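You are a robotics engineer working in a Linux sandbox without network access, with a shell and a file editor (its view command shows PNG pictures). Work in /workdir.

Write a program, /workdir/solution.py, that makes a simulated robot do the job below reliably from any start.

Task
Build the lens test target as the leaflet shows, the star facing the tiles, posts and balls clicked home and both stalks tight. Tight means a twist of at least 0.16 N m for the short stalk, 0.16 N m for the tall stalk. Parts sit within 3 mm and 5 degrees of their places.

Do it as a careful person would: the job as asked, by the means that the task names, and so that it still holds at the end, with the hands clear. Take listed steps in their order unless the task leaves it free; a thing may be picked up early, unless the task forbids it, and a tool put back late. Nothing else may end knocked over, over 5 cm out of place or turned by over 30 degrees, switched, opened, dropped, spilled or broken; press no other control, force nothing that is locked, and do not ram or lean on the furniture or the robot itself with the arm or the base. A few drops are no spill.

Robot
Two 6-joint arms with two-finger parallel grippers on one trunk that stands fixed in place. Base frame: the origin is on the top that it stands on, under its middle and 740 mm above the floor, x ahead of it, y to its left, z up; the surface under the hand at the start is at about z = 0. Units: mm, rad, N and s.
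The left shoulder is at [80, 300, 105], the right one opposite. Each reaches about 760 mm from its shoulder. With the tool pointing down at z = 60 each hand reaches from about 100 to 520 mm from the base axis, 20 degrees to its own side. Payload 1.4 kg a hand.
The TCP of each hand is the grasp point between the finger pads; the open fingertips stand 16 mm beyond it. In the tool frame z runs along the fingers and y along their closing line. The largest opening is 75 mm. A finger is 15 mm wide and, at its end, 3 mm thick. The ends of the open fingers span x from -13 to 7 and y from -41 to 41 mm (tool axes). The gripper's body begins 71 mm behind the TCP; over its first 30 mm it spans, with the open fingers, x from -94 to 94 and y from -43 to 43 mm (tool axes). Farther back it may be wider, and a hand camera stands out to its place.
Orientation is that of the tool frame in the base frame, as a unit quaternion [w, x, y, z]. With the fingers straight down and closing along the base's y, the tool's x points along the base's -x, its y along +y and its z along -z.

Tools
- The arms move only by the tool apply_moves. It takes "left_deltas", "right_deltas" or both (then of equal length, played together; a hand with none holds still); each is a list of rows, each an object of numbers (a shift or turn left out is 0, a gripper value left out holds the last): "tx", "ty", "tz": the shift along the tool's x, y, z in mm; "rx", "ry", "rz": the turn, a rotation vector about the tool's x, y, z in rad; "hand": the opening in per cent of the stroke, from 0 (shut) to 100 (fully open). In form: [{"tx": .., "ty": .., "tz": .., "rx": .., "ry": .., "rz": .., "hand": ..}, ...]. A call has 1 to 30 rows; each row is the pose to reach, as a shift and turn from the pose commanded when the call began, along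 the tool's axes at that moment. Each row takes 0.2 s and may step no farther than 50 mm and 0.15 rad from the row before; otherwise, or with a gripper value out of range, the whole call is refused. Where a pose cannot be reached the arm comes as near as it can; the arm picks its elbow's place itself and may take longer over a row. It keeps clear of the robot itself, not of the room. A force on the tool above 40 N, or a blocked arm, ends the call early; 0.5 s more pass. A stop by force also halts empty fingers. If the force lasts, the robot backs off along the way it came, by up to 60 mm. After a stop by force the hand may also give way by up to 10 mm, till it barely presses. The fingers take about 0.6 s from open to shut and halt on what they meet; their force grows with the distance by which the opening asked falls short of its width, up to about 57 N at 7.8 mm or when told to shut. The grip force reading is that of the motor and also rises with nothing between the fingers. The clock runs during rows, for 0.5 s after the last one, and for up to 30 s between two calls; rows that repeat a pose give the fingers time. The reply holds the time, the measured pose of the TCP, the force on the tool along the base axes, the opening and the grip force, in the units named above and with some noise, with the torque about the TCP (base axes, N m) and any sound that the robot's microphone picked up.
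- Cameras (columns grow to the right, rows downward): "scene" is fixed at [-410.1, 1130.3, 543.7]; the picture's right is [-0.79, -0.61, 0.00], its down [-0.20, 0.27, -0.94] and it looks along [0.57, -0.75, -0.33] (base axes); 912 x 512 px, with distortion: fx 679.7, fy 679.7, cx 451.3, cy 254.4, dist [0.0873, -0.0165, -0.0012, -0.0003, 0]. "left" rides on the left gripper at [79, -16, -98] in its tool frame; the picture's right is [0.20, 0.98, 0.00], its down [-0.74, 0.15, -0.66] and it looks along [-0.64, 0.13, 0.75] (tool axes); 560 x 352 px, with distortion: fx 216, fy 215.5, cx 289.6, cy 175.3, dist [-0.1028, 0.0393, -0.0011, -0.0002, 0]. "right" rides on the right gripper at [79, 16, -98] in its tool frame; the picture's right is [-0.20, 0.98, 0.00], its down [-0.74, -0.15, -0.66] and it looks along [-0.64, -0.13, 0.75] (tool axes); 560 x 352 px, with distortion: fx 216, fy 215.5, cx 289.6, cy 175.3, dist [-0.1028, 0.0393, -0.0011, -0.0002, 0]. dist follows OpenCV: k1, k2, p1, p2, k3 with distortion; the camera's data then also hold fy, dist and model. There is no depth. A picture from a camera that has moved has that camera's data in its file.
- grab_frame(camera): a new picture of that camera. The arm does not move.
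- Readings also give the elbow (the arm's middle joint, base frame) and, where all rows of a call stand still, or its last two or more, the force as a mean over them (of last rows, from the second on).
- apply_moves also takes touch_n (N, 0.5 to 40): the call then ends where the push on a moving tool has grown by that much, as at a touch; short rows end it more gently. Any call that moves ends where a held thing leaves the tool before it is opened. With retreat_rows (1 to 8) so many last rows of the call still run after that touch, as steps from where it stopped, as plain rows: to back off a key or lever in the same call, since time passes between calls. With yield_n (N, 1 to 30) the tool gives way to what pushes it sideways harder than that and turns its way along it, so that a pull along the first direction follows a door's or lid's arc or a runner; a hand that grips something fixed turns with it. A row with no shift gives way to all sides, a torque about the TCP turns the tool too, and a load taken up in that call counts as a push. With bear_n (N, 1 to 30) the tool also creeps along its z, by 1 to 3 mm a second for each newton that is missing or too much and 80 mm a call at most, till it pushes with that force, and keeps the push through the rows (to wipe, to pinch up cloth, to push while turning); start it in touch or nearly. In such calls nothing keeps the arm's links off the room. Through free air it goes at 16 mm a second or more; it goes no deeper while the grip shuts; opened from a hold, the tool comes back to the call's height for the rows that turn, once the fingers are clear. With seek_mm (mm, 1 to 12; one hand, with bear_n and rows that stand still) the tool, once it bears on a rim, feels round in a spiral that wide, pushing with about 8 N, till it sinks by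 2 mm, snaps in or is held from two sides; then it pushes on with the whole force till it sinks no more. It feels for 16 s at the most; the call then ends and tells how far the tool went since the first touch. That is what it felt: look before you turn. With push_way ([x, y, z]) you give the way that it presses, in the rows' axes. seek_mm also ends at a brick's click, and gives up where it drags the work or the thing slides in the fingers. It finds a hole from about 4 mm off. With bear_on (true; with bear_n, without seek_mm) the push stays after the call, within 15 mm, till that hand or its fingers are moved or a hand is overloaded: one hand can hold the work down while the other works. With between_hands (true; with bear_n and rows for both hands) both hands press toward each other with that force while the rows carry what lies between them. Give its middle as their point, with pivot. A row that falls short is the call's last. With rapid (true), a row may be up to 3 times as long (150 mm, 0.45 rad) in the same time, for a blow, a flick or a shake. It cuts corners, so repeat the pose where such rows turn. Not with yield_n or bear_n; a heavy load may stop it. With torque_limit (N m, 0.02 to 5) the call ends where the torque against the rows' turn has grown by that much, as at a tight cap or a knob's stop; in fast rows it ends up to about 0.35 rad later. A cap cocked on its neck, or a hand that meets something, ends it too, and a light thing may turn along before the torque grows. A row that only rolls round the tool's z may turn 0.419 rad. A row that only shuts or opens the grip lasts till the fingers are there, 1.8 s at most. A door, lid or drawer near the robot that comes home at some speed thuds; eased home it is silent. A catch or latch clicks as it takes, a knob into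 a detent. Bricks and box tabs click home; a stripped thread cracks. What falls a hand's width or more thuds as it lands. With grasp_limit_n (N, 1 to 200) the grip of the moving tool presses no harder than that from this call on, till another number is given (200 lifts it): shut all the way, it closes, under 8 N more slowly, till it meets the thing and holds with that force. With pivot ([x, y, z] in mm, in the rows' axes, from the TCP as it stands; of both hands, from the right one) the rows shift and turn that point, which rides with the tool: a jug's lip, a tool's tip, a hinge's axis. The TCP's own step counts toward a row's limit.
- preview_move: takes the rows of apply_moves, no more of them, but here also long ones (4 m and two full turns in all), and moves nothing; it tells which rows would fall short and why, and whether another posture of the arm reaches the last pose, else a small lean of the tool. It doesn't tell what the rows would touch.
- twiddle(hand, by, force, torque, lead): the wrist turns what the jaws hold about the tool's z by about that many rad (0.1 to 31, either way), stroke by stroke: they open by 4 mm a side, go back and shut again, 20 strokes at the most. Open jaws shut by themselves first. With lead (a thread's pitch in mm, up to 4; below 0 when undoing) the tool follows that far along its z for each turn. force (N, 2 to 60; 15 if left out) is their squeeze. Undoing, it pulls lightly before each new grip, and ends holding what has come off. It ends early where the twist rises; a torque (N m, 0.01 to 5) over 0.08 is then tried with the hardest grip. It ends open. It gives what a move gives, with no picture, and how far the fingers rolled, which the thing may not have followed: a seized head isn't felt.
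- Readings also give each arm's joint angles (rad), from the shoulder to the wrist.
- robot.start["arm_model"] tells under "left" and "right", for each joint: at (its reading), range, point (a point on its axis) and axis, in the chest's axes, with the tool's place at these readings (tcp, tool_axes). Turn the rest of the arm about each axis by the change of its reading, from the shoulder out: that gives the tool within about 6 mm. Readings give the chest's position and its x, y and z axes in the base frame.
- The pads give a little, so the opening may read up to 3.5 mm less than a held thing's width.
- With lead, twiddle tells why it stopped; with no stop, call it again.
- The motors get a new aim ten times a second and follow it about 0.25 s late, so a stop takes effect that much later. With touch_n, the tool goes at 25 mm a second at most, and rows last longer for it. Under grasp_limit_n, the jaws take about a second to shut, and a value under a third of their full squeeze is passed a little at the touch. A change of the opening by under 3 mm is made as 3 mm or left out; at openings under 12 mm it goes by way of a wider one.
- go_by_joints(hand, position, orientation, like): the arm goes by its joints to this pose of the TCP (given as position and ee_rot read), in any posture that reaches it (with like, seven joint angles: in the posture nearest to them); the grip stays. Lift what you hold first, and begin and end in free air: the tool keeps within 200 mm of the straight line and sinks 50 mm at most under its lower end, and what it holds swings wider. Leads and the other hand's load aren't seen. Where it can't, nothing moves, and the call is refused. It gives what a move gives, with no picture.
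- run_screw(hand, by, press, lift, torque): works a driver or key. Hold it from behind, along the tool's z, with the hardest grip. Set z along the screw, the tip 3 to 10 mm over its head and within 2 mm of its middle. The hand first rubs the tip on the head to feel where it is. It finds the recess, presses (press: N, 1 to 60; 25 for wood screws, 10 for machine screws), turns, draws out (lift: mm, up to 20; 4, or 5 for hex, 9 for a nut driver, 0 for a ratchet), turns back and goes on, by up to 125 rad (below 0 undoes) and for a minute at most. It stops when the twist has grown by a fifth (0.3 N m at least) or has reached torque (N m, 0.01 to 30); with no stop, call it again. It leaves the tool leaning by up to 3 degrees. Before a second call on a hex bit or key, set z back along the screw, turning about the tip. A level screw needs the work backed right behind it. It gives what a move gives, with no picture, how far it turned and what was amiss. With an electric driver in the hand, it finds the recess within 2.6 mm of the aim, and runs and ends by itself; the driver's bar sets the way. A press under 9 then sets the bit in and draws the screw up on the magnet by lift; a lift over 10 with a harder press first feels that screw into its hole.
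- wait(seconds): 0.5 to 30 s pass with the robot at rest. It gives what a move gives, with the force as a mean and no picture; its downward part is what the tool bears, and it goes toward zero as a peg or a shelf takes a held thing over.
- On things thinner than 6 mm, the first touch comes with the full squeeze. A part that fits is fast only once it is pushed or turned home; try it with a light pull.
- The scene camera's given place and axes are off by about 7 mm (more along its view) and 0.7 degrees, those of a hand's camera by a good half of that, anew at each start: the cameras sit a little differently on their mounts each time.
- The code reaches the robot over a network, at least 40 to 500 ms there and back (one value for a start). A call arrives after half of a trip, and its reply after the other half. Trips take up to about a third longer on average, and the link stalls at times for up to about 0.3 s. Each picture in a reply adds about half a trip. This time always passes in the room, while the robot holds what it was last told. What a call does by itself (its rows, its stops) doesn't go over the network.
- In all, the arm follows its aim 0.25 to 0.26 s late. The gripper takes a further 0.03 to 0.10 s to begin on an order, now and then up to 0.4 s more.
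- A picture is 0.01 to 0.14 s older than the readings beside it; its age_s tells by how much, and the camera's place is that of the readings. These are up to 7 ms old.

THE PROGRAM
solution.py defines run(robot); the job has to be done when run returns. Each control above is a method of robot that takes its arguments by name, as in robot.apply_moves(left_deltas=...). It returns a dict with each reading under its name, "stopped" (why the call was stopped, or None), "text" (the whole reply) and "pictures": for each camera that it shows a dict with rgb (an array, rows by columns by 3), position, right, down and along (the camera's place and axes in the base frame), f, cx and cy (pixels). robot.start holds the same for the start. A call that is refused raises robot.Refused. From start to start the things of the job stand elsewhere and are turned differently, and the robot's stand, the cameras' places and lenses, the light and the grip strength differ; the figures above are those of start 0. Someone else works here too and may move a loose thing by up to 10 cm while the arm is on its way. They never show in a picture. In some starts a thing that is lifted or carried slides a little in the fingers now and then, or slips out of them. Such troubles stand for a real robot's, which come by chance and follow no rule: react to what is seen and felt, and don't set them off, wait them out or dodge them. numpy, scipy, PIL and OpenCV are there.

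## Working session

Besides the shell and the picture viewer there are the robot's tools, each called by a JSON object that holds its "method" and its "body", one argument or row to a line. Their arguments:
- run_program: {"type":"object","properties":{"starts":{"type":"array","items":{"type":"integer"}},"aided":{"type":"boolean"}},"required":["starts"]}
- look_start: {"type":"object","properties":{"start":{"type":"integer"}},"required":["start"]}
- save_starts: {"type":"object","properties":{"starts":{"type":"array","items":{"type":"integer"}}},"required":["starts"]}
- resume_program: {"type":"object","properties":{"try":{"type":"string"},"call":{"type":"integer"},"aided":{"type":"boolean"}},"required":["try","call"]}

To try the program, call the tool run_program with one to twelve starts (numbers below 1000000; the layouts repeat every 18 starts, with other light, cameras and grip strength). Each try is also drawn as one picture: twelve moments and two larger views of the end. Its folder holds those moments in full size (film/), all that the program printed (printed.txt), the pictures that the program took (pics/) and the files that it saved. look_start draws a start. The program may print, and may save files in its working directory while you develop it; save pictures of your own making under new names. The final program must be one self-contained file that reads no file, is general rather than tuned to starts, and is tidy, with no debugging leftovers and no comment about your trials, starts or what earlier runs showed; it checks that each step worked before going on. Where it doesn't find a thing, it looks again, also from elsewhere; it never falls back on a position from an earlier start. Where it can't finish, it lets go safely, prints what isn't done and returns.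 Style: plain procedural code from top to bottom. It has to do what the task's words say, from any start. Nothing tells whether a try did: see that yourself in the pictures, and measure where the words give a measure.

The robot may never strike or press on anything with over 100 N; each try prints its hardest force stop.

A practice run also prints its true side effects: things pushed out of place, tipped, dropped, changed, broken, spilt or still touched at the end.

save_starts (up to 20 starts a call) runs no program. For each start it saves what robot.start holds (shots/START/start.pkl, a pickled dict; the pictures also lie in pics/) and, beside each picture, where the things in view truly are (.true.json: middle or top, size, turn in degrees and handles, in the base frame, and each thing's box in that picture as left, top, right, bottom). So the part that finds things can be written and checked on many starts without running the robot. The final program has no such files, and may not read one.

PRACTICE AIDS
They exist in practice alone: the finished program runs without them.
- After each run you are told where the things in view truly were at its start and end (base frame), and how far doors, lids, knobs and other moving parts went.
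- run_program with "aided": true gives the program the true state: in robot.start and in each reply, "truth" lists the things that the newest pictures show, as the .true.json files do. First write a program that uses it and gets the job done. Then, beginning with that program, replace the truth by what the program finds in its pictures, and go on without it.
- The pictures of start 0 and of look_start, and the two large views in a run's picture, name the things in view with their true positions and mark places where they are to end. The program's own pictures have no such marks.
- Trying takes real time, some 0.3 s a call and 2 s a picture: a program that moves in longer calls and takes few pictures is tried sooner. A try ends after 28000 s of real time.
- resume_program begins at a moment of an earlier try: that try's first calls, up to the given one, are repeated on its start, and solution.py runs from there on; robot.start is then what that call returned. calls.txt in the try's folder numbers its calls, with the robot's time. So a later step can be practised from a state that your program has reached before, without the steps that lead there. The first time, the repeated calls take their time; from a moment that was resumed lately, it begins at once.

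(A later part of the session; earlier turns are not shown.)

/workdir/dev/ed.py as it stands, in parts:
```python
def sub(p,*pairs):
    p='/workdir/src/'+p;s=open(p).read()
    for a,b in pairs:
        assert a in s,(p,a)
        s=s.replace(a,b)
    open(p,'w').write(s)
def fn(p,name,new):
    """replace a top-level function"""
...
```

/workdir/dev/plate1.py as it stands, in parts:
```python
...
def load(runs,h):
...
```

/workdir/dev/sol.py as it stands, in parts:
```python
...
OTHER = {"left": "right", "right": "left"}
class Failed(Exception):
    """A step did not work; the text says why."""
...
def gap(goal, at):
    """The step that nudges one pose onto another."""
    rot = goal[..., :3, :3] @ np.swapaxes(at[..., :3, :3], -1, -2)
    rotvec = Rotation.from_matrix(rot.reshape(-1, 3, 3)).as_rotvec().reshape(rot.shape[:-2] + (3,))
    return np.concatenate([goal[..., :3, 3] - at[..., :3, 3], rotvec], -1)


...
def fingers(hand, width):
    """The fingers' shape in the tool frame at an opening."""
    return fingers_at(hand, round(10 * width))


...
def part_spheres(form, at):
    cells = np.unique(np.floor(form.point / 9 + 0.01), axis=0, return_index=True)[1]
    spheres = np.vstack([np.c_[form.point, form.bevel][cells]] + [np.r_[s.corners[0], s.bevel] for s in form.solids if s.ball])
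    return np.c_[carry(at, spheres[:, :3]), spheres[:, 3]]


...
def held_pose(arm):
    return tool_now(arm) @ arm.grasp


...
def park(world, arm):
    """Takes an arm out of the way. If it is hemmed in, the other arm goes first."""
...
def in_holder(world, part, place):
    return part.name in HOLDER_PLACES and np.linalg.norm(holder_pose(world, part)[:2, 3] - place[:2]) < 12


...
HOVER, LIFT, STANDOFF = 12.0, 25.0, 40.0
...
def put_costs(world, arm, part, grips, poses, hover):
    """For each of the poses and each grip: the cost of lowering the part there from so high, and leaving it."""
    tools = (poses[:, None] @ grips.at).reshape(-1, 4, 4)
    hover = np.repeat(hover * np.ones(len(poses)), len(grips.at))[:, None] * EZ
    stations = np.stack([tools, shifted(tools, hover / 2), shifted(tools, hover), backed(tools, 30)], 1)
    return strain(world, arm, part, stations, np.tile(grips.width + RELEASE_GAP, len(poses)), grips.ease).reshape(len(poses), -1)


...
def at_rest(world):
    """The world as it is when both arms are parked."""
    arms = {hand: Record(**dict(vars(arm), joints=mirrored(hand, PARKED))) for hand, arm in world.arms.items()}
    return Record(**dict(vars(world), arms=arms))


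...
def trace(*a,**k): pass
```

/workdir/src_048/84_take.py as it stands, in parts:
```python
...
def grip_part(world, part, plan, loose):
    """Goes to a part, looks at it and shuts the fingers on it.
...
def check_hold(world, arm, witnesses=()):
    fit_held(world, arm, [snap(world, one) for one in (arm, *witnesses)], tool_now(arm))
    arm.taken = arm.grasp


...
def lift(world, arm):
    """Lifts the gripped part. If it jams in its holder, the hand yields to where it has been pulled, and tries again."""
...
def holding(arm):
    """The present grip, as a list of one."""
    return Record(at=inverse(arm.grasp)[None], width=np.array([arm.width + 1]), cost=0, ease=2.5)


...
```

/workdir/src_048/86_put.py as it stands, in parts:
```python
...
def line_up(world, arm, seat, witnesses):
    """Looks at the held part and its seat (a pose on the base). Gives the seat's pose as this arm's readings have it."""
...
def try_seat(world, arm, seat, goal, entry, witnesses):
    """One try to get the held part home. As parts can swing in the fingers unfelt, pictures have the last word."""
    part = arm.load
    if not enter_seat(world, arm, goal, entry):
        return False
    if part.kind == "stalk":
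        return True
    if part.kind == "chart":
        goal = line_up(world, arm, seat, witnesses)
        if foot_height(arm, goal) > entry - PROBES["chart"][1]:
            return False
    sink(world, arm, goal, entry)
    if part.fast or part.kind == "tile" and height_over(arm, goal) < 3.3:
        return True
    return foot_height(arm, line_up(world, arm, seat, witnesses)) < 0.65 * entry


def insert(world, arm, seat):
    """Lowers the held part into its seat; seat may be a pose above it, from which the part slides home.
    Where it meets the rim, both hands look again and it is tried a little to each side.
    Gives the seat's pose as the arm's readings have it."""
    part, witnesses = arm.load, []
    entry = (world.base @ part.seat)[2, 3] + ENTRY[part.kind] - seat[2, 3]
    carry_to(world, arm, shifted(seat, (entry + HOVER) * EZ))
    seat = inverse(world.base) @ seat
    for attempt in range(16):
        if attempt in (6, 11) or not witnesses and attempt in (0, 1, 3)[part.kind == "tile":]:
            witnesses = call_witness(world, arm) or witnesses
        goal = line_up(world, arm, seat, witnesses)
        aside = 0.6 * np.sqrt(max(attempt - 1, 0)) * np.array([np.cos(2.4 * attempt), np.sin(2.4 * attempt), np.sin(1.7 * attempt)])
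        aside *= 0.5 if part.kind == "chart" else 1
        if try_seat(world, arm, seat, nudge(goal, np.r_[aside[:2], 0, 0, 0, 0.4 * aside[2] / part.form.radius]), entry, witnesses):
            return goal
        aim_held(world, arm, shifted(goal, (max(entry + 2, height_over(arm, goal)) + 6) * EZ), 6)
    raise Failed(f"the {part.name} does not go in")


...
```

```bash
cd /workdir/dev; cat tr.sh; ls /workdir; ls /workdir/tries 2>/dev/null | tail -15; W=170 ./tr.sh 048_start110 305 330
```

```text
#!/bin/bash
# usage: tr.sh run [from] [to]
sed -e 's/\(left\|right\) joints allow a turn about the tool.s z of: \[[^]]*\]|\?//g' -e "s/, 'push_way': \[[^]]*\]//" -e 's/apply_moves //' -e 's/the force on the tool changed by as much as was asked.*/TOUCH/' -e 's/-0\.0/0/g;s/ 0\.0/ 0/g' /workdir/runs/$1*/trace.txt | grep -v '^[0-9]* found' | awk -v a=${2:-0} -v b=${3:-99999} '$1>=a && $1<=b' | cut -c1-${W:-200}
dev
final_044.py
pics
runs
shots
solution.py
src
src_028
src_030
src_032
src_033
src_034
src_040
src_041
src_043
src_046
src_048
src_bak1
start0
survey.py
305   press 10 [2.0 0.2 13.5] joints off [2.7 -3.7 -6.3 2.7 -4.8 -0.5] trim [0.6 7.1 -0.6] lead 14.81
306    > {} F [1.4 -1.4 16.6] w 19.40 heard: snap
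306   press 14 [1.4 -1.4 16.6] joints off [3.3 -2.5 -7.0 1.2 -2.3 -1.2] trim [-0.7 9.5 0.6] lead 19.88
309 == saved left post
309 PLAN left post right 0.28 direct [-1.7 0 72.6] [0.3 0 -1.0]
311 get clear 2
314 spot left post 0.15 0.43 [0.8 3.8 0.5 2.2 -0.2 -0.3] <v67>
315   settle [0.7 -0.5 2.1] [0.0 -0.1 -0.2]
316    > {'touch_n': 12} F [-0.1 -0.3 2.2] w 35.40 
316   settle [0.0 0.4 -1.8] [0 0 -0.2]
319 far 0.63 [-3.4 -1.0 -22.8 -0.7 3.4 -0.1]
319 in hand 0.30 84 [-0.3 -1.2 -0.1 -0.7 0.2 -0.1] free 0.63 [-3.4 -1.0 -22.8 -0.7 3.4 -0.1] <v68>
319 SLID
319 travel right 2
326 base 0.63 281 [-19.2 -5.5 0.7 0.3 0 -2.4] <v69>
326 base 0.29 402 [-1.9 1.2 6.3 -0.6 0.2 -0.6] <v70>
326 BASE MOVED [-19.2 -5.5 0.7 0.3 0 -2.4]
326 far 0.56 [-0.7 -0.7 -19.7 -0.3 -0.4 -1.3]
326 in hand 0.66 222 [-1.0 -0.3 -0.8 -0.2 -0.1 -1.4] free 0.66 [-0.8 -0.3 -1.6 -0.2 -0.3 -1.3] <v71>
326 witness <v72>
327   creep [0.9 -0.7 -1.5 0.2 -0.2 -0.1]
328   creep [-0.3 -0.2 -3.2 0.1 0 0]
329   creep [-0.8 0.5 -2.3 0 -0.1 0.2]
330   creep [-0.6 -0.3 -10.4 -0.1 0 0.1]
```

```bash
cd /workdir/dev; grep -n "PLAN grey ball\|TROUBLE" /workdir/runs/048_start111/trace.txt | head; W=190 ./tr.sh 048_start111 | awk '/PLAN grey ball/{f=1} f' | grep -v "creep\|settle" | head -90
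```

```text
61:106 TROUBLE grey tile the grey tile is not where it was
537:602 TROUBLE tall stalk the tall stalk slipped out of the fingers
662:823 PLAN grey ball right 0.77 direct [-4.0 0.1 27.5] [0.9 -0.0 -0.5]
664:826 TROUBLE grey ball the grey ball is not where it was
670:844 PLAN grey ball right 4.32 direct [-4.1 -0.0 26.8] [0.9 0.0 -0.3]
855:984 TROUBLE grey ball the grey ball does not go in
863:993 PLAN grey ball right 5.73 spot [-3.8 -0.0 28.1] [1.0 0.0 -0.2]
876:1008 PLAN grey ball left 0.43 direct [-3.3 0.0 28.8] [0.6 -0.0 -0.8]
936:1051 TROUBLE grey ball the left arm does not reach there
944:1060 PLAN grey ball left 0.11 direct [-2.3 0.0 29.8] [0.3 -0.0 -0.9]
823 PLAN grey ball right 0.77 direct [-4.0 0.1 27.5] [0.9 0 -0.5]
826 spot grey ball 0.12 0.76 [2.5 -2.3 -0.8 -0.5 -2.0 4.6] <v187>
826 TROUBLE grey ball the grey ball is not where it was
826 == saved grey ball
835 FIND grey ball last 4 00 False
844 FIND grey ball hint 4 0.53 [149.6 -65.2 16.6]
844 PLAN grey ball right 4.32 direct [-4.1 0 26.8] [0.9 0 -0.3]
846 spot grey ball 0.12 0.74 [-1.5 -1.0 0 0.2 0.1 -1.5] <v188>
848    > {'touch_n': 12} F [-0.5 -1.1 1.8] w 53.40 
852 far 0.78 [-1.1 2.2 10.2 -22.5 1.6 -2.8]
852 in hand 0.61 59 [-0.3 0.8 0.2 0 0 -0.4] free 0.77 [-1.1 2.2 10.2 -22.3 2.8 -2.9] <v189>
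856 base 0.74 128 [-0.5 0 -0.5 0 0 -0.5] <v190>
856 base 0.72 442 [0.1 -1.0 0 -0.1 0 -0.2] <v191>
856 far 0.77 [-6.8 -6.2 2.5 -15.0 17.0 -0.7]
856 in hand 0.59 107 [-0.4 -0.1 0.5 -1.6 2.9 -0.1] free 0.77 [-6.8 -6.2 2.5 -14.8 17.1 -0.2] <v192>
856 SLID
856 witness <v193>
861 over [1.2 2.9 17.1 2.6 -1.6 0.1] F [-2.4 -4.1 11.9] -> 28.95
861 over [1.2 2.9 17.1 2.6 -1.6 0.1] F [-2.4 -4.1 11.9] -> 28.95
864 base 0.70 102 [-1.4 -1.2 1.2 -0.3 0.2 -0.4] <v194>
864 base 0.71 401 [0.1 -0.8 -0.1 -0.1 0 -0.1] <v195>
864 far 0.73 [13.2 12.9 7.6 30.4 -32.2 1.8]
864 in hand 0.85 111 [-0.1 0 -0.1 0.1 0 0] free 0.85 [-0.1 0 -0.1 0.1 0 0] <v196>
864 witness <v197>
869 over [1.1 2.3 15.6 2.7 -1.4 0.1] F [-3.5 -6.3 9.3] -> 24.33
869 over [1.1 2.3 15.6 2.7 -1.4 0.1] F [-3.5 -6.3 9.3] -> 24.33
872 base 0.70 104 [-1.4 -0.4 0.9 -0.2 0.1 -0.4] <v198>
872 base 0.70 402 [0.3 -0.6 -0.1 0 0 -0.1] <v199>
872 far 0.68 [13.2 12.9 7.4 30.4 -32.0 1.6]
872 in hand 0.84 110 [-0.1 -0.1 -0.1 0 0.1 0] free 0.84 [-0.1 -0.1 -0.1 0 0.1 0] <v200>
872 witness <v201>
877 over [0.8 1.7 15.9 2.7 -1.2 -0.1] F [-4.5 -9.7 10.6] -> 26.15
877 over [0.9 1.1 15.9 2.7 -1.2 -0.2] F [-4.5 -9.7 10.6] -> 26.15
880 base 0.78 102 [-1.2 0.6 0.5 0.1 0.1 -0.4] <v202>
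880 base 0.71 409 [0.3 -0.6 0.1 -0.1 0 -0.1] <v203>
880 far 0.71 [13.8 13.2 8.1 31.1 -33.5 1.7]
880 in hand 0.83 109 [0.1 0.2 0 0.3 -0.2 0] free 0.84 [0.1 0.2 0 0.3 -0.1 0.3] <v204>
880 witness <v205>
885 over [1.3 3.0 15.7 3.0 -1.3 -0.2] F [-5.4 -9.3 10.0] -> 25.24
885 over [1.8 3.7 15.7 3.0 -1.3 -0.7] F [-5.4 -9.3 10.0] -> 25.24
888 base 0.77 105 [-0.9 0.1 0.7 0.1 0 -0.4] <v206>
888 base 0.70 404 [0.7 -0.6 -0.2 -0.1 0 -0.1] <v207>
888 far 0.70 [14.1 13.5 8.1 31.7 -33.9 1.4]
888 in hand 0.82 110 [0.1 0.1 0 0.2 -0.1 0] free 0.82 [0.1 0.1 0 0.2 0 0.3] <v208>
888 witness <v209>
893 over [1.0 1.7 16.7 2.7 -1.7 0] F [-0.4 -1.5 7.9] -> 23.74
893 over [-0.1 1.5 16.7 2.7 -1.7 0.4] F [-0.4 -1.5 7.9] -> 23.74
896 base 0.68 97 [-2.0 -0.8 1.1 -0.3 0.1 -0.5] <v210>
896 base 0.70 407 [0.4 -0.2 0 0 0 -0.1] <v211>
896 far 0.67 [13.3 12.9 8.0 31.1 -33.2 1.5]
896 in hand 0.85 110 [-0.3 -0.2 -0.3 0.1 0.1 0] free 0.85 [-0.3 -0.2 -0.3 0.1 0.1 0.3] <v212>
896 witness <v213>
901 over [1.9 2.9 15.3 2.7 -1.2 -0.2] F [-1.0 -3.2 7.4] -> 21.82
901 over [2.9 2.3 15.3 2.7 -1.2 0.5] F [-1.0 -3.2 7.4] -> 21.82
905 base 0.70 96 [-1.1 -0.6 0.5 -0.1 0.2 -0.4] <v214>
905 base 0.79 397 [0.4 -0.3 -0.3 0 0 0] <v215>
905 far 0.68 [14.7 14.0 10.0 34.4 -37.2 0.8]
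905 in hand 0.75 129 [-0.2 -0.1 -0.1 -0.1 0 0] free 0.75 [-0.2 -0.1 -0.1 -0.1 0 0.4] <v216>
905 witness <v217>
910 over [0.7 1.5 16.2 2.7 -1.3 -0.1] F [-1.3 -3.3 8.9] -> 24.42
910 over [0.3 2.8 16.2 2.7 -1.3 -0.7] F [-1.3 -3.3 8.9] -> 24.42
913 base 0.68 100 [-1.7 -1.1 1.0 -0.4 0.1 -0.5] <v218>
913 base 0.79 394 [0.5 -0.2 -0.3 0 -0.1 -0.1] <v219>
913 far 0.67 [14.1 13.5 8.8 32.8 -35.1 0.6]
913 in hand 0.75 129 [-0.6 -0.4 -0.3 -0.8 0.6 0] free 0.76 [-0.6 -0.4 -0.3 -0.7 0.6 0.3] <v220>
913 witness <v221>
918 over [1.5 2.8 17.2 2.8 -1.7 0.1] F [-5.3 -7.7 11.5] -> 28.52
918 over [0.8 1.5 17.2 2.8 -1.7 -0.5] F [-5.3 -7.7 11.5] -> 28.52
921 base 0.67 101 [-1.6 -1.0 1.1 -0.4 0.2 -0.5] <v222>
921 base 0.79 394 [0.5 -0.2 -0.2 0 0 -0.1] <v223>
921 far 0.66 [10.3 10.2 4.4 22.9 -24.3 1.4]
921 in hand 0.74 129 [-0.5 -0.3 -0.4 -0.3 0.1 0] free 0.75 [-0.5 -0.3 -0.4 -0.3 0.1 0] <v224>
921 witness <v225>
926 over [0.8 2.0 16.4 3.0 -1.3 0] F [-3.1 -6.1 12.5] -> 29.04
926 over [2.3 2.5 16.4 3.0 -1.4 0.9] F [-3.1 -6.1 12.5] -> 29.04
929 base 0.67 96 [-2.2 -0.8 0.9 -0.2 0.1 -0.6] <v226>
929 base 0.77 411 [0.5 -0.3 -0.2 0 0 0] <v227>
929 far 0.67 [12.4 12.0 6.5 28.0 -29.7 0.9]
929 in hand 0.71 131 [-0.6 -0.4 -0.2 -0.9 0.9 0] free 0.72 [-0.5 -0.3 -0.2 -0.6 0.6 0.3] <v228>
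929 witness <v229>
934 over [0.9 2.5 17.9 3.1 -1.6 0.2] F [-3.6 -8.1 12.9] -> 30.97
934 over [-0.7 3.1 17.9 3.1 -1.6 0.6] F [-3.6 -8.1 12.9] -> 30.97
937 base 0.69 100 [-1.4 -1.4 1.3 -0.3 0.1 -0.6] <v230>
937 base 0.79 392 [0.6 0.2 -0.5 0.1 0 0] <v231>
937 far 0.64 [14.1 13.7 8.9 33.0 -35.5 1.4]
937 in hand 0.75 130 [-0.8 -0.5 -0.5 -0.5 0.4 0] free 0.74 [-0.7 -0.5 -0.5 -0.6 0.5 0] <v232>
937 witness <v233>
942 over [1.7 1.9 17.2 3.4 -1.7 -0.2] F [-2.6 -4.4 10.9] -> 27.75
942 over [2.5 0.3 17.2 3.4 -1.6 -1.4] F [-2.6 -4.4 10.9] -> 27.75
946 base 0.67 98 [-2.1 -0.6 0.8 -0.3 0.2 -0.5] <v234>
```

```bash
cd /workdir/src; cat 55_clearance.py
```

```text
# ---------------------------------------------------------------- keeping clear

def finger_spheres():
    spheres = []
    for z in (14, 8, 1, -6, -13, -22, -32, -43, -54, -65):
        back, outer = 0.884 * z - 19.8, np.interp(z, (-54, -12, 15), (25.2, 7.5, 2.7))
        for x in np.linspace(6, back, 2 + int(-back / 14)):
            spheres += [(x, y, z, np.interp(z, (-50, 0), (3.5, 1))) for y in (0, outer)]
    return np.array(spheres)


FINGER_SPHERES = finger_spheres()
BODY_SPHERES = np.array([(x, y, z, 11) for x in (-1, -22, -44, -66, -85) for y in (-36, -18, 0, 18, 36) for z in (-75,)]
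                        + [(x, y, -90, 14) for x in (-14, -76) for y in (-32, 0, 32)]
                        + [(-44, 0, z, 36) for z in (-110, -140, -170)]
                        + [(x, 0, z, 15) for x, z in ((0, -130), (22, -125), (44, -118), (62, -112))], float)
PEDESTAL = shape([drum([(0, 45), (135, 45)]),
                  solid(np.vstack([oblong(0, 0, z, 84, 214) for z in (0, 8)] + [ring(45, 75, count=8)]), spacing=500)])
# The robot halts a hand that would, with its fingers fully open, reach into this zone round a pedestal.
KEEP_OFF = shape([globe(y * EY + 38 * EZ, 40) for y in np.linspace(-73, 73, 11)] + [globe(106 * EZ, 50)])
POLE = shape([drum([(0, 52), (75, 52)]), solid(np.vstack([ring(30, 70, count=8), ring(30, 900, (-120, 0), 8)]), spacing=500)])


def hand_spheres(hand, width, load=None):
    """Rows of centre and radius that cover the gripper and its load (a shape and its pose), in the tool frame."""
    finger = FINGER_SPHERES + [0, width / 2, 0, 0]
    spheres = [finger, finger * [1, -1, 1, 1], BODY_SPHERES, [(84, -16 * SIDE[hand], -105, 24)]]
    return np.vstack(spheres + ([] if load is None else [part_spheres(*load)]))


def part_spheres(form, at):
    cells = np.unique(np.floor(form.point / 9 + 0.01), axis=0, return_index=True)[1]
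    spheres = np.vstack([np.c_[form.point, form.bevel][cells]] + [np.r_[s.corners[0], s.bevel] for s in form.solids if s.ball])
    return np.c_[carry(at, spheres[:, :3]), spheres[:, 3]]


LINK_RADII = np.array([44, 44, 50, 46, 40, 36, 36, 36, 40, 36, 38])
# The robot halts an arm that comes about this near to the other one.
BERTH = 35.0


def link_centres(hand, joints):
    """The centres of spheres that cover the upper arm, the cranked forearm and the motor that stands out from the wrist."""
    _, points, axes = arm_chain(hand, joints)
    shoulder, elbow, knuckle, wrist = (points[..., index:index + 1, :] for index in range(1, 5))
    crank, shares = np.cross(unit(knuckle - elbow), axes[..., 2:3, :]), np.linspace(0.05, 1, 6)[:, None]
    return np.concatenate([shoulder + (elbow - shoulder) * [[0.5], [0.75], [1]],
                           elbow + (knuckle - elbow) * shares + 58 * crank * (1 - shares),
                           wrist + (knuckle - wrist) * [[0.5], [0]] + axes[..., 4:5, :] * [[35], [58]]], -2)


def distances(form, points, far):
    """How far points in a shape's frame lie outside it, up to far."""
    result = np.full(len(points), float(far))
    near = np.flatnonzero(((points > form.low - far) & (points < form.high + far)).all(1))
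    for piece in form.solids if len(near) else ():
        close = near[((points[near] > piece.low - far) & (points[near] < piece.high + far)).all(1)]
        if piece.ball:
            outside = np.linalg.norm(points[close] - piece.corners[0], axis=1) - piece.bevel
        else:
            outside = (points[close] @ piece.planes[:, :3].T + piece.planes[:, 3]).max(1)
        result[close] = np.minimum(result[close], outside)
    return result


def room(centres, radii, obstacles, enough=25):
    """The least gap between each set of spheres and the obstacles (pairs of shape and pose), up to enough."""
    flat, far = centres.reshape(-1, 3), enough + radii.max()
    least = np.full(len(flat), float(far))
    middle = (flat.min(0) + flat.max(0)) / 2
    spread = np.linalg.norm(flat.max(0) - middle)
    for form, at in obstacles:
        if np.linalg.norm(carry(at, form.centre) - middle) < spread + form.radius + far:
            least = np.minimum(least, distances(form, carry(inverse(at), flat), far))
    return np.minimum((least.reshape(centres.shape[:-1]) - radii).min(-1), enough)


def arm_room(arm, joints, spheres, obstacles, enough=25):
    """The least gap that the arm and the spheres on its tool keep from the obstacles and from the upper arm."""
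    tool, points, _ = arm_chain(arm.name, joints)
    upper = unit(points[..., 2:3, :] - points[..., 1:2, :])
    away = carry(tool, spheres[:, :3]) - points[..., 1:2, :]
    away -= upper * np.clip((away * upper).sum(-1, keepdims=True), 0, 264)
    own = (np.linalg.norm(away, axis=-1) - spheres[:, 3] - 45).min(-1)
    hand = room(carry(true_tool(arm, joints), spheres[:, :3]), spheres[:, 3], obstacles, enough)
    return np.minimum(np.minimum(own, hand), room(link_centres(arm.name, joints), LINK_RADII, obstacles, enough))


def tool_now(arm):
    return true_tool(arm, arm.joints, arm.play)


def held_pose(arm):
    return tool_now(arm) @ arm.grasp


def arm_shapes(arm, berth=0):
    """An arm as pairs of shape and pose: its links, then its gripper. All but the fingers is grown by the berth."""
    wrist = np.array([(-44, 0, -165, 44), (-44, 0, -115, 46), (0, 0, -128, 18), (35, 0, -122, 20), (84, -16 * SIDE[arm.name], -105, 30)])
    links = [globe(centre, radius + berth) for centre, radius in zip(link_centres(arm.name, arm.joints), LINK_RADII)]
    gripper = fingers(arm.name, arm.width).solids + [globe(sphere[:3], sphere[3] + berth) for sphere in wrist]
    return [(shape(links), np.eye(4)), (shape(gripper), tool_now(arm))]


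def loose_things(world, without=None):
    return [(part.form, part.at) for part in world.parts if part.at is not None and part is not without]


def obstacles_for(world, arm, without=None):
    other = world.arms[OTHER[arm.name]]
    load = [(other.load.form, held_pose(other))] if other.load and other.load is not without else []
    return world.floors + world.fixtures + loose_things(world, without) + load + arm_shapes(other)
```

```bash
cd /workdir/dev; cat t_common.py t_full.py build.py ed.py; ls /workdir/runs/048_start111* | head -50
```

```text
import pickle as _pk, time as _tm, os as _os, json as _js
_log = open('trace.txt', 'w'); _N = [0, 0]
def _fmt(a):
    if isinstance(a, (float, np.floating)): return '%.2f' % a
    if isinstance(a, np.ndarray): return '[' + ' '.join('%.1f' % x for x in a.ravel()) + ']'
    return str(a)
def trace(*a, view=None, items=()):
    tag = ''
    if view is not None:
        _N[1] += 1; tag = ' <v%d>' % _N[1]; _os.makedirs('v', exist_ok=True)
        d = {k: x for k, x in vars(view).items() if k not in ('tint', 'screens', 'blockers')}
        names = {id(BASE): 'BASE'}; names.update({id(p.form): p.name for p in _W[0].parts})
        _pk.dump((d, view.screens[0][1], [(names.get(id(f), f), at) for f, at in items]), open('v/%d.pkl' % _N[1], 'wb'))
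    _log.write('%d ' % _N[0] + ' '.join(map(_fmt, a)) + tag + '\n'); _log.flush()
class _Proxy:
    def __init__(s, r): s._r = r; s.start = r.start; s.Refused = r.Refused; s.f = open('replies.txt', 'w'); s.p = open('calls.pkl', 'wb')
    def __getattr__(s, k):
        def call(**kw):
            t = _tm.time(); r = getattr(s._r, k)(**kw); _N[0] += 1
            _pk.dump((_N[0], k, kw, {a: b for a, b in r.items() if a != 'pictures'}), s.p); s.p.flush()
            opt = {a: b for a, b in kw.items() if not a.endswith('deltas')}
            s.f.write('#%d %s %s (%.1fs real)\n%s\n' % (_N[0], k, opt, _tm.time() - t, r['text'])); s.f.flush()
            extra = [l for l in r['text'].splitlines() if not l.startswith(('clock', 'left_', 'right_', 'chest'))]
            if k != 'grab_frame':
                h = 'left' if 'left_deltas' in kw or kw.get('hand') == 'left' else 'right'
                if opt or r['stopped'] or len(extra) > 1: trace('   >', k, opt, 'F', np.array(r[h + '_force']), 'w', r[h + '_width'], '|'.join(extra)[:330])
            return r
        return call
_W = [None]
def _save(world, tag):
    r, m = world.robot, world.mishaps; world.robot = world.mishaps = None; _os.makedirs('w', exist_ok=True)
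    _pk.dump((world, _N[0]), open('w/%d.pkl' % _N[0], 'wb')); world.robot, world.mishaps = r, m; trace('== saved', tag)
def _renew(world):
    olds = {p.name: p for p in world.parts}; world.parts = []
    for new in new_parts():
        old = olds[new.name]; keep = {k: getattr(old, k) for k in ('at', 'placed', 'last', 'hint', 'lost', 'fast', 'shunned') if hasattr(old, k)}
        keep.setdefault('fast', old.placed and old.kind in FASTENINGS)
        old.__dict__.pop('grips', None); old.__dict__.update(vars(new), **keep); world.parts.append(old); grips_of(old)
    for arm in world.arms.values(): arm.balks = getattr(arm, 'balks', 0)
    world.astray = getattr(world, 'astray', False)
    world.mat = getattr(world, 'mat', world.base); world.snaps = getattr(world, 'snaps', 0)
    world.trunk = [(POLE, np.eye(4))] + [(PEDESTAL, pose(arm_foot(hand))) for hand in SIDE]
    world.floors = [(TABLE, np.eye(4)), (MAT, world.mat), (HOLDERS, world.mat), (BASE, world.base)]
    world.fixtures = world.trunk + [(LEAFLET, world.mat), (OUTSKIRTS, world.mat)]
    return world
def _load(path, robot):
    world, n = _pk.load(open(path, 'rb')); world.robot = robot; world.mishaps = (Failed, robot.Refused, ValueError); _N[0] = n; _renew(world)
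    for arm in world.arms.values(): arm.joints = read_joints(arm.name, robot.start) if 'left_position' in robot.start else arm.joints
    return world
_CFG = _js.load(open('/workdir/dev/cfg.json')) if _os.path.exists('/workdir/dev/cfg.json') else {}
import traceback as _tb
_run,_survey,_new_world,_build_in=run,survey,new_world,build_in
def run(robot):
    global survey,new_world,build_in
    robot=_Proxy(robot)
    def new_world(robot):
        _W[0]=_load(_CFG['resume'],robot) if _CFG.get('resume') else _new_world(robot)
        return _W[0]
    if _CFG.get('resume'): survey=lambda world: None
    def build_in(world,part):
        k=world.parts.index(part)
        if k>_CFG.get('upto',99): raise Failed('enough')
        if k in _CFG.get('parts',range(18)) and not (part.placed and (part.fast or part.kind not in FASTENINGS)):
            if getattr(part,'given_up',0): return
            try: _build_in(world,part)
            except Failed as e:
                if not _CFG.get('drop') or part.kind in('post','chart','stalk') or holder_of(world,part): raise
                print('GIVEN UP',e);part.given_up=1
    try: _run(robot)
    except Exception:
        trace(_tb.format_exc().replace('\n','\n%d '%_N[0]));print('CRASH',_tb.format_exc()[-200:])
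    _save(_W[0],'end')
_send=send;_DROP=[None]
def send(world,arm,path,opening=None,start=None,**options):
    if _DROP[0] is None:
        seed=int(abs(world.robot.start['right_position'][2]*1000+world.robot.start['left_position'][2]*77)) if 'right_position' in world.robot.start else 1
        rng=np.random.default_rng(seed+_CFG.get('seed',0));_DROP[0]=[[g[rng.integers(len(g))] for g in _CFG.get('drop',[])],rng]
    names,rng=_DROP[0];part=arm.load
    if part and world.parts.index(part) in names and start is None and len(path)>6 and not options:
        names.remove(world.parts.index(part));tools=arm_chain(arm.name,np.asarray(path))[0][:,:3,3]
        k=int(np.clip(np.searchsorted(np.maximum.accumulate(np.linalg.norm(tools-tools[0],axis=1)),rng.uniform(0,_CFG.get('far',110))),1,len(path)-1))
        local=inverse(arm_chain(arm.name,arm.joints)[0])@arm_chain(arm.name,np.asarray(path)[:k+3])[0]
        rows=[dict(zip(ROW_KEYS,s.tolist()),hand=0 if i<k-1 else min(100,100*(arm.width+14)/STROKE)) for i,s in enumerate(gap(local,np.eye(4)))]
        note(world,world.robot.apply_moves(**{arm.name+'_deltas':rows}));print('DROP',part.name);trace('DROP',part.name,tools[k])
        return _send(world,arm,[arm.joints]*4,0)
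    return _send(world,arm,path,opening,start,**options)
import glob,sys,os,re
src=''.join(open(f).read().rstrip('\n')+'\n' if i==0 else '\n\n'+open(f).read().strip('\n')+'\n' for i,f in enumerate(sorted(glob.glob('/workdir/src/[0-9]*.py'))))
open('/workdir/dev/sol.py','w').write(src+'\n\ndef trace(*a,**k): pass\n')
if sys.argv[1:]==['final']:
    out=''.join(l for l in src.splitlines(True) if not l.rstrip().endswith('# dev'))
    open('/workdir/solution.py','w').write(out)
elif len(sys.argv)>1:
    open('/workdir/solution.py','w').write(src+''.join('\n\n'+open('/workdir/dev/'+t).read() for t in sys.argv[1:]))
def sub(p,*pairs):
    p='/workdir/src/'+p;s=open(p).read()
    for a,b in pairs:
        assert a in s,(p,a)
        s=s.replace(a,b)
    open(p,'w').write(s)
def fn(p,name,new):
    """replace a top-level function"""
    import re
    p='/workdir/src/'+p;s=open(p).read()
    m=re.search(r'^def %s\(.*?(?=^\S|\Z)'%name,s[0:],re.S|re.M) 
    i=s.index('def %s('%name) if s.startswith('def %s('%name) else s.index('\ndef %s('%name)+1
    m=re.search(r'\n\n\n(?=\S)',s[i:]);j=i+m.start()+1 if m else len(s)
    s=s[:i]+(new.strip('\n')+'\n' if new.strip() else '')+(s[j:] if new.strip() else s[j:].lstrip('\n'))
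    open(p,'w').write(s)
calls.pkl
calls.txt
film
film.png
pics
printed.txt
replies.txt
solution.py
trace.txt
v
w
```

```bash
cd /workdir/dev; cat > /tmp/e1.py <<'EOF'
from ed import *
fn('84_take.py','take','''
def underside(arm):
    """The height of the held part's lowest point."""
    spheres = part_spheres(arm.load.form, held_pose(arm))
    return (spheres[:, 2] - spheres[:, 3]).min()


def take(world, part, plan):
    """Grips a part and lifts it; a second time if it has slid down in the fingers."""
    park(world, world.arms[OTHER[plan.arm.name]])
    grip_part(world, part, plan, not in_holder(world, part, part.at[:3, 3]))
    ground = underside(plan.arm)
    for _ in range(2):
        lift(world, plan.arm)
        check_hold(world, plan.arm)
        trace("lifted", underside(plan.arm) - ground)  # dev
        if underside(plan.arm) > ground + LIFT / 2:
            break
''')
sub('86_put.py',
('''    part, witnesses = arm.load, []
    entry =''','''    part, grasp, witnesses = arm.load, arm.grasp, []
    entry ='''),
('''        goal = line_up(world, arm, seat, witnesses)
        aside = 0.6''','''        goal = line_up(world, arm, seat, witnesses)
        if np.linalg.norm(gap(arm.grasp, grasp) * [1, 1, 1, 50, 50, 50]) > 8:
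            trace("room left", put_costs(at_rest(world), arm, part, holding(arm), goal[None], entry + HOVER)[0, 0])  # dev
            if np.isinf(put_costs(at_rest(world), arm, part, holding(arm), goal[None], entry + HOVER)).all():
                raise Failed(f"the {part.name} has slid in the fingers and leaves the hand no room")
        aside = 0.6'''))
EOF
python3 /tmp/e1.py; ls /workdir/runs/048_start111*/w; grep -c . /workdir/runs/048_start111*/calls.txt; sed -n 820,830p /workdir/runs/048_start111*/calls.txt | cut -c1-150; grep -h "SLID" /workdir/runs/04[348]*/trace.txt | wc -l
```

```text
1008.pkl
103.pkl
1051.pkl
106.pkl
1060.pkl
1107.pkl
134.pkl
154.pkl
173.pkl
192.pkl
214.pkl
235.pkl
257.pkl
277.pkl
318.pkl
377.pkl
407.pkl
437.pkl
497.pkl
593.pkl
602.pkl
775.pkl
823.pkl
826.pkl
83.pkl
984.pkl
993.pkl
1107
820 1344.5 s apply_moves
821 1345.9 s apply_moves
822 1347.2 s apply_moves
823 1348.6 s apply_moves
824 1353.4 s apply_moves
825 1358.4 s apply_moves
826 1358.5 s grab_frame
827 1362.5 s apply_moves
828 1362.6 s grab_frame
829 1366.2 s apply_moves
830 1369.8 s apply_moves
46Traceback (most recent call last):
  File "/tmp/e1.py", line 1, in <module>
    from ed import *
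ModuleNotFoundError: No module named 'ed'
```

```bash
cd /workdir/dev; PYTHONPATH=. python3 /tmp/e1.py; echo '{"resume": "/workdir/runs/048_start111/w/826.pkl"}' > cfg.json; ls -d /workdir/runs/048_start111*; python3 build.py t_common.py t_full.py; python3 -c "import ast;ast.parse(open('/workdir/solution.py').read())"
```

```text
/workdir/runs/048_start111
```

{"method": "resume_program", "body": {
  "try": "048_start111",
  "call": 826
}}

```text
start 111: the program ran to its end; ended at 1506 s after 91 calls; force stops 0; side effects: none; picture: runs/049_start111/film.png
truly, at the start (base frame, mm): target base middle [380.0, 130.0, 24.0], turned -90.0 degrees; white tile middle [494.0, 440.0, 17.0], turned 69.0 degrees; grey tile middle [240.0, 445.0, 17.0], turned -98.0 degrees; black tile middle [403.0, 453.0, 17.0], turned 167.0 degrees; teal tile middle [481.0, 514.0, 17.0], turned -101.0 degrees; purple tile middle [378.0, 337.0, 17.0], turned 79.0 degrees; yellow tile middle [127.0, 403.0, 9.0], turned -90.0 degrees; red tile middle [329.0, 335.0, 17.0], turned 101.0 degrees; green tile middle [274.0, 337.0, 17.0], turned 164.0 degrees; blue tile middle [414.0, 514.0, 17.0], turned -116.0 degrees; star chart middle [482.0, -140.0, 59.0], turned -90.0 degrees; focus ramp middle [350.0, -277.0, 42.0], turned 69.0 degrees; grooved post middle [420.0, -70.0, 74.0], turned -90.0 degrees; grooved post middle [420.0, -135.0, 74.0], turned -90.0 degrees; mirror ball middle [210.0, -153.0, 25.0], turned 17.0 degrees; tall stalk middle [324.0, -179.0, 18.0], turned 72.0 degrees
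truly, at the end (base frame, mm): target base middle [380.0, 130.0, 24.0], turned -90.0 degrees; white tile middle [398.0, 176.0, 30.0], turned 0.0 degrees; grey tile middle [398.0, 130.0, 30.0], turned 180.0 degrees; black tile middle [399.0, 84.0, 30.0], turned 90.0 degrees; teal tile middle [352.0, 176.0, 30.0], turned -90.0 degrees; purple tile middle [352.0, 130.0, 30.0], turned 0.0 degrees; yellow tile middle [352.0, 83.0, 30.0], turned -90.0 degrees; red tile middle [307.0, 176.0, 30.0], turned 0.0 degrees; green tile middle [306.0, 130.0, 30.0], turned 90.0 degrees; blue tile middle [306.0, 84.0, 30.0], turned -89.0 degrees; star chart middle [460.0, 129.0, 93.0], turned -90.0 degrees; orange rail middle [460.0, 130.0, 152.0], turned 90.0 degrees; focus ramp middle [346.0, 16.0, 55.0], turned -90.0 degrees; grooved post middle [460.0, 215.0, 94.0], turned -90.0 degrees; grooved post middle [460.0, 45.0, 94.0], turned -90.0 degrees; short stalk middle [312.0, 243.0, 55.0], turned -38.0 degrees
The lens test target is built.
```

```bash
cd /workdir/dev; W=170 ./tr.sh 049_start111 | grep -v "creep\|settle" | head -70
```

```text
826 == saved grey ball
835 FIND grey ball last 4 00 False
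844 FIND grey ball hint 4 0.55 [149.2 -65.0 17.7]
844 PLAN grey ball right 4.54 direct [-4.1 0 26.8] [0.9 0 -0.3]
846 spot grey ball 0.12 0.79 [-0.9 -1.6 0.1 0.3 0 -0.8] <v1>
848    > {'touch_n': 12} F [-0.6 1.7 -0.4] w 53.40 
852 far 0.79 [-1.0 1.7 8.5 -20.5 2.1 -2.6]
852 in hand 0.59 60 [-0.2 0.2 -0.3 -0.1 0 -0.4] free 0.80 [-1.0 1.7 8.5 -20.4 2.5 -2.7] <v2>
852 SLID
852 lifted 20.26
854 far 0.85 [0.1 0 -0.2 0.8 0.3 0.2]
854 in hand 0.87 73 [0.0 0 -0.1 0 0.1 0] free 0.87 [0.1 0 -0.1 -0.3 0 0] <v3>
856 over [-1.0 -0.3 -1.0 -0.3 0 -0.1] F [-1.0 1.9 11.4] -> 08
859 == saved grey ball
859 PLAN grey ball right 0.79 direct [-4.0 0 27.5] [0.9 0 -0.5]
861 spot grey ball 0.64 0.93 [-1.6 -0.1 0.4 -0.1 -0.2 0.4] <v4>
864    > {'touch_n': 12} F [0.6 0.7 1.7] w 54.00 
869 far 0.89 [0.8 0.4 -0.3 -0.1 0.7 -0.4]
869 in hand 0.88 57 [0.8 0.4 -0.2 0 0.2 -0.2] free 0.89 [0.8 0.4 -0.2 -0.1 0.9 -0.4] <v5>
869 lifted 24.11
874 base 0.77 153 [-1.0 -0.1 -0.3 0.1 0.2 -0.4] <v6>
874 base 0.74 460 [0.5 -1.6 -1.0 -0.1 0.1 -0.2] <v7>
874 far 0.76 [0.7 1.0 0.2 1.3 -0.5 -0.2]
874 in hand 0.83 110 [0.2 0.3 0.2 0.1 0.3 0] free 0.83 [0.2 0.3 0.2 0.1 0.4 0.1] <v8>
874 witness <v9>
879 over [0.5 1.5 6.7 0.8 -0.2 -0.2] F [1.6 1.3 7.1] -> 12.26
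879 over [0.5 1.5 6.7 0.8 -0.2 -0.2] F [1.6 1.3 7.1] -> 12.26
882 base 0.81 164 [-1.2 0.5 -0.6 0 0.1 -0.4] <v10>
882 base 0.76 447 [0.6 -1.3 -0.8 0 -0.1 -0.2] <v11>
882 far 0.66 [-4.4 -6.2 1.5 -14.8 10.7 -0.4]
882 in hand 0.87 109 [0 -0.2 0.2 -1.3 0.9 0] free 0.88 [-0.1 -0.2 0.2 -1.3 1.0 0] <v12>
882 witness <v13>
887 over [0.3 -0.2 3.9 0.3 -0.2 0] F [0.6 0.8 2.2] -> 4.13
888 over [1.0 0.4 1.5 0.4 -0.2 0] F [-0.5 -0.8 3.3] -> 2.92
889   press 5 [2.1 5.4 6.8] joints off [0.4 -11.1 15.1 -25.2 -0.3 -0.2] trim [25.2 0.3 0.2] lead 31.55
890   press 10 [-1.6 0.5 10.5] joints off [-1.1 -7.1 -6.4 6.5 3.2 4.3] trim [18.7 -2.9 -4.1] lead 68.38
893 base 0.74 159 [-0.8 -0.4 -0.3 0.2 -0.1 -0.5] <v14>
893 base 0.76 385 [0.9 -1.4 -1.2 -0.1 -0.1 -0.2] <v15>
893 far 0.76 [-0.6 -1.0 0.1 -2.3 1.7 -0.1]
893 in hand 0.75 109 [-0.6 -1.0 0.1 -2.3 1.6 0] free 0.76 [-0.6 -1.0 0.1 -2.3 1.8 0] <v16>
893 witness <v17>
893 foot [1.7 1.7 2.3 2.3] [0.3 0.3]
897 base 0.76 387 [0.8 -1.4 -1.1 -0.1 0 -0.2] <v18>
897 base 0.69 148 [-0.2 -0.1 0.1 0.2 0 -0.5] <v19>
897 seated grey ball 0.84 148 free 0.78 <v20>
897 miss grey ball [0.2 0.4 1.9 -0.1 0.1 0]
897 approach left 0.26 [0.2 -0.3 -0.9]
901 base 0.71 313 [0.7 0.9 -0.5 0 0 0.2] <v21>
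905   press 4 [-3.9 0.3 9.5] joints off [-0.6 -5.5 -6.3 2.1 -0.6 6.5] trim [-2.1 0.6 -6.5] lead 4.73
906    > {} F [-4.6 -0.3 13.8] w 13.20 heard: snap
906   press 8 [-4.6 -0.3 13.8] joints off [-0.2 -9.4 1.4 -5.0 -2.5 1.1] trim [2.9 3.1 -7.7] lead 9.03
916 base 0.73 363 [-0.2 -0.6 0.1 -0.1 -0.1 -0.2] <v22>
916 base 0.73 557 [-0.2 -0.7 0.1 -0.1 0 0.3] <v23>
916 base 0.80 406 [-0.4 -0.9 0.2 -0.2 0.1 -0.1] <v24>
916 base 0.59 383 [-0.7 0.6 -0.1 0.1 0.1 0] <v25>
916 seated black tile 0.87 194 free 0.84 <v26>
916 miss black tile [0.3 0.2 0.1 0.9 -0.5 0.2]
916 seated grey tile 0.92 194 free 0.91 <v27>
916 miss grey tile [0.0 -0.6 0.2 0.1 -0.5 -0.3]
916 seated white tile 0.91 194 free 0.91 <v28>
916 miss white tile [0.2 -0.1 0.3 0 -0.9 -0.9]
916 seated yellow tile 0.90 179 free 0.85 <v29>
916 miss yellow tile [-0.1 -0.5 0.4 0.3 -0.3 -0.4]
916 seated purple tile 0.92 194 free 0.89 <v30>
916 miss purple tile [0 -0.1 0.1 0.6 0.1 -0.2]
916 seated teal tile 0.94 194 free 0.93 <v31>
916 miss teal tile [-0.6 -0.6 0.2 -0.1 -0.2 0]
916 seated blue tile 0.86 130 free 0.77 <v32>
916 miss blue tile [-0.8 -0.3 0.6 0 -1.2 0.3]
916 seated green tile 0.90 173 free 0.88 <v33>
```

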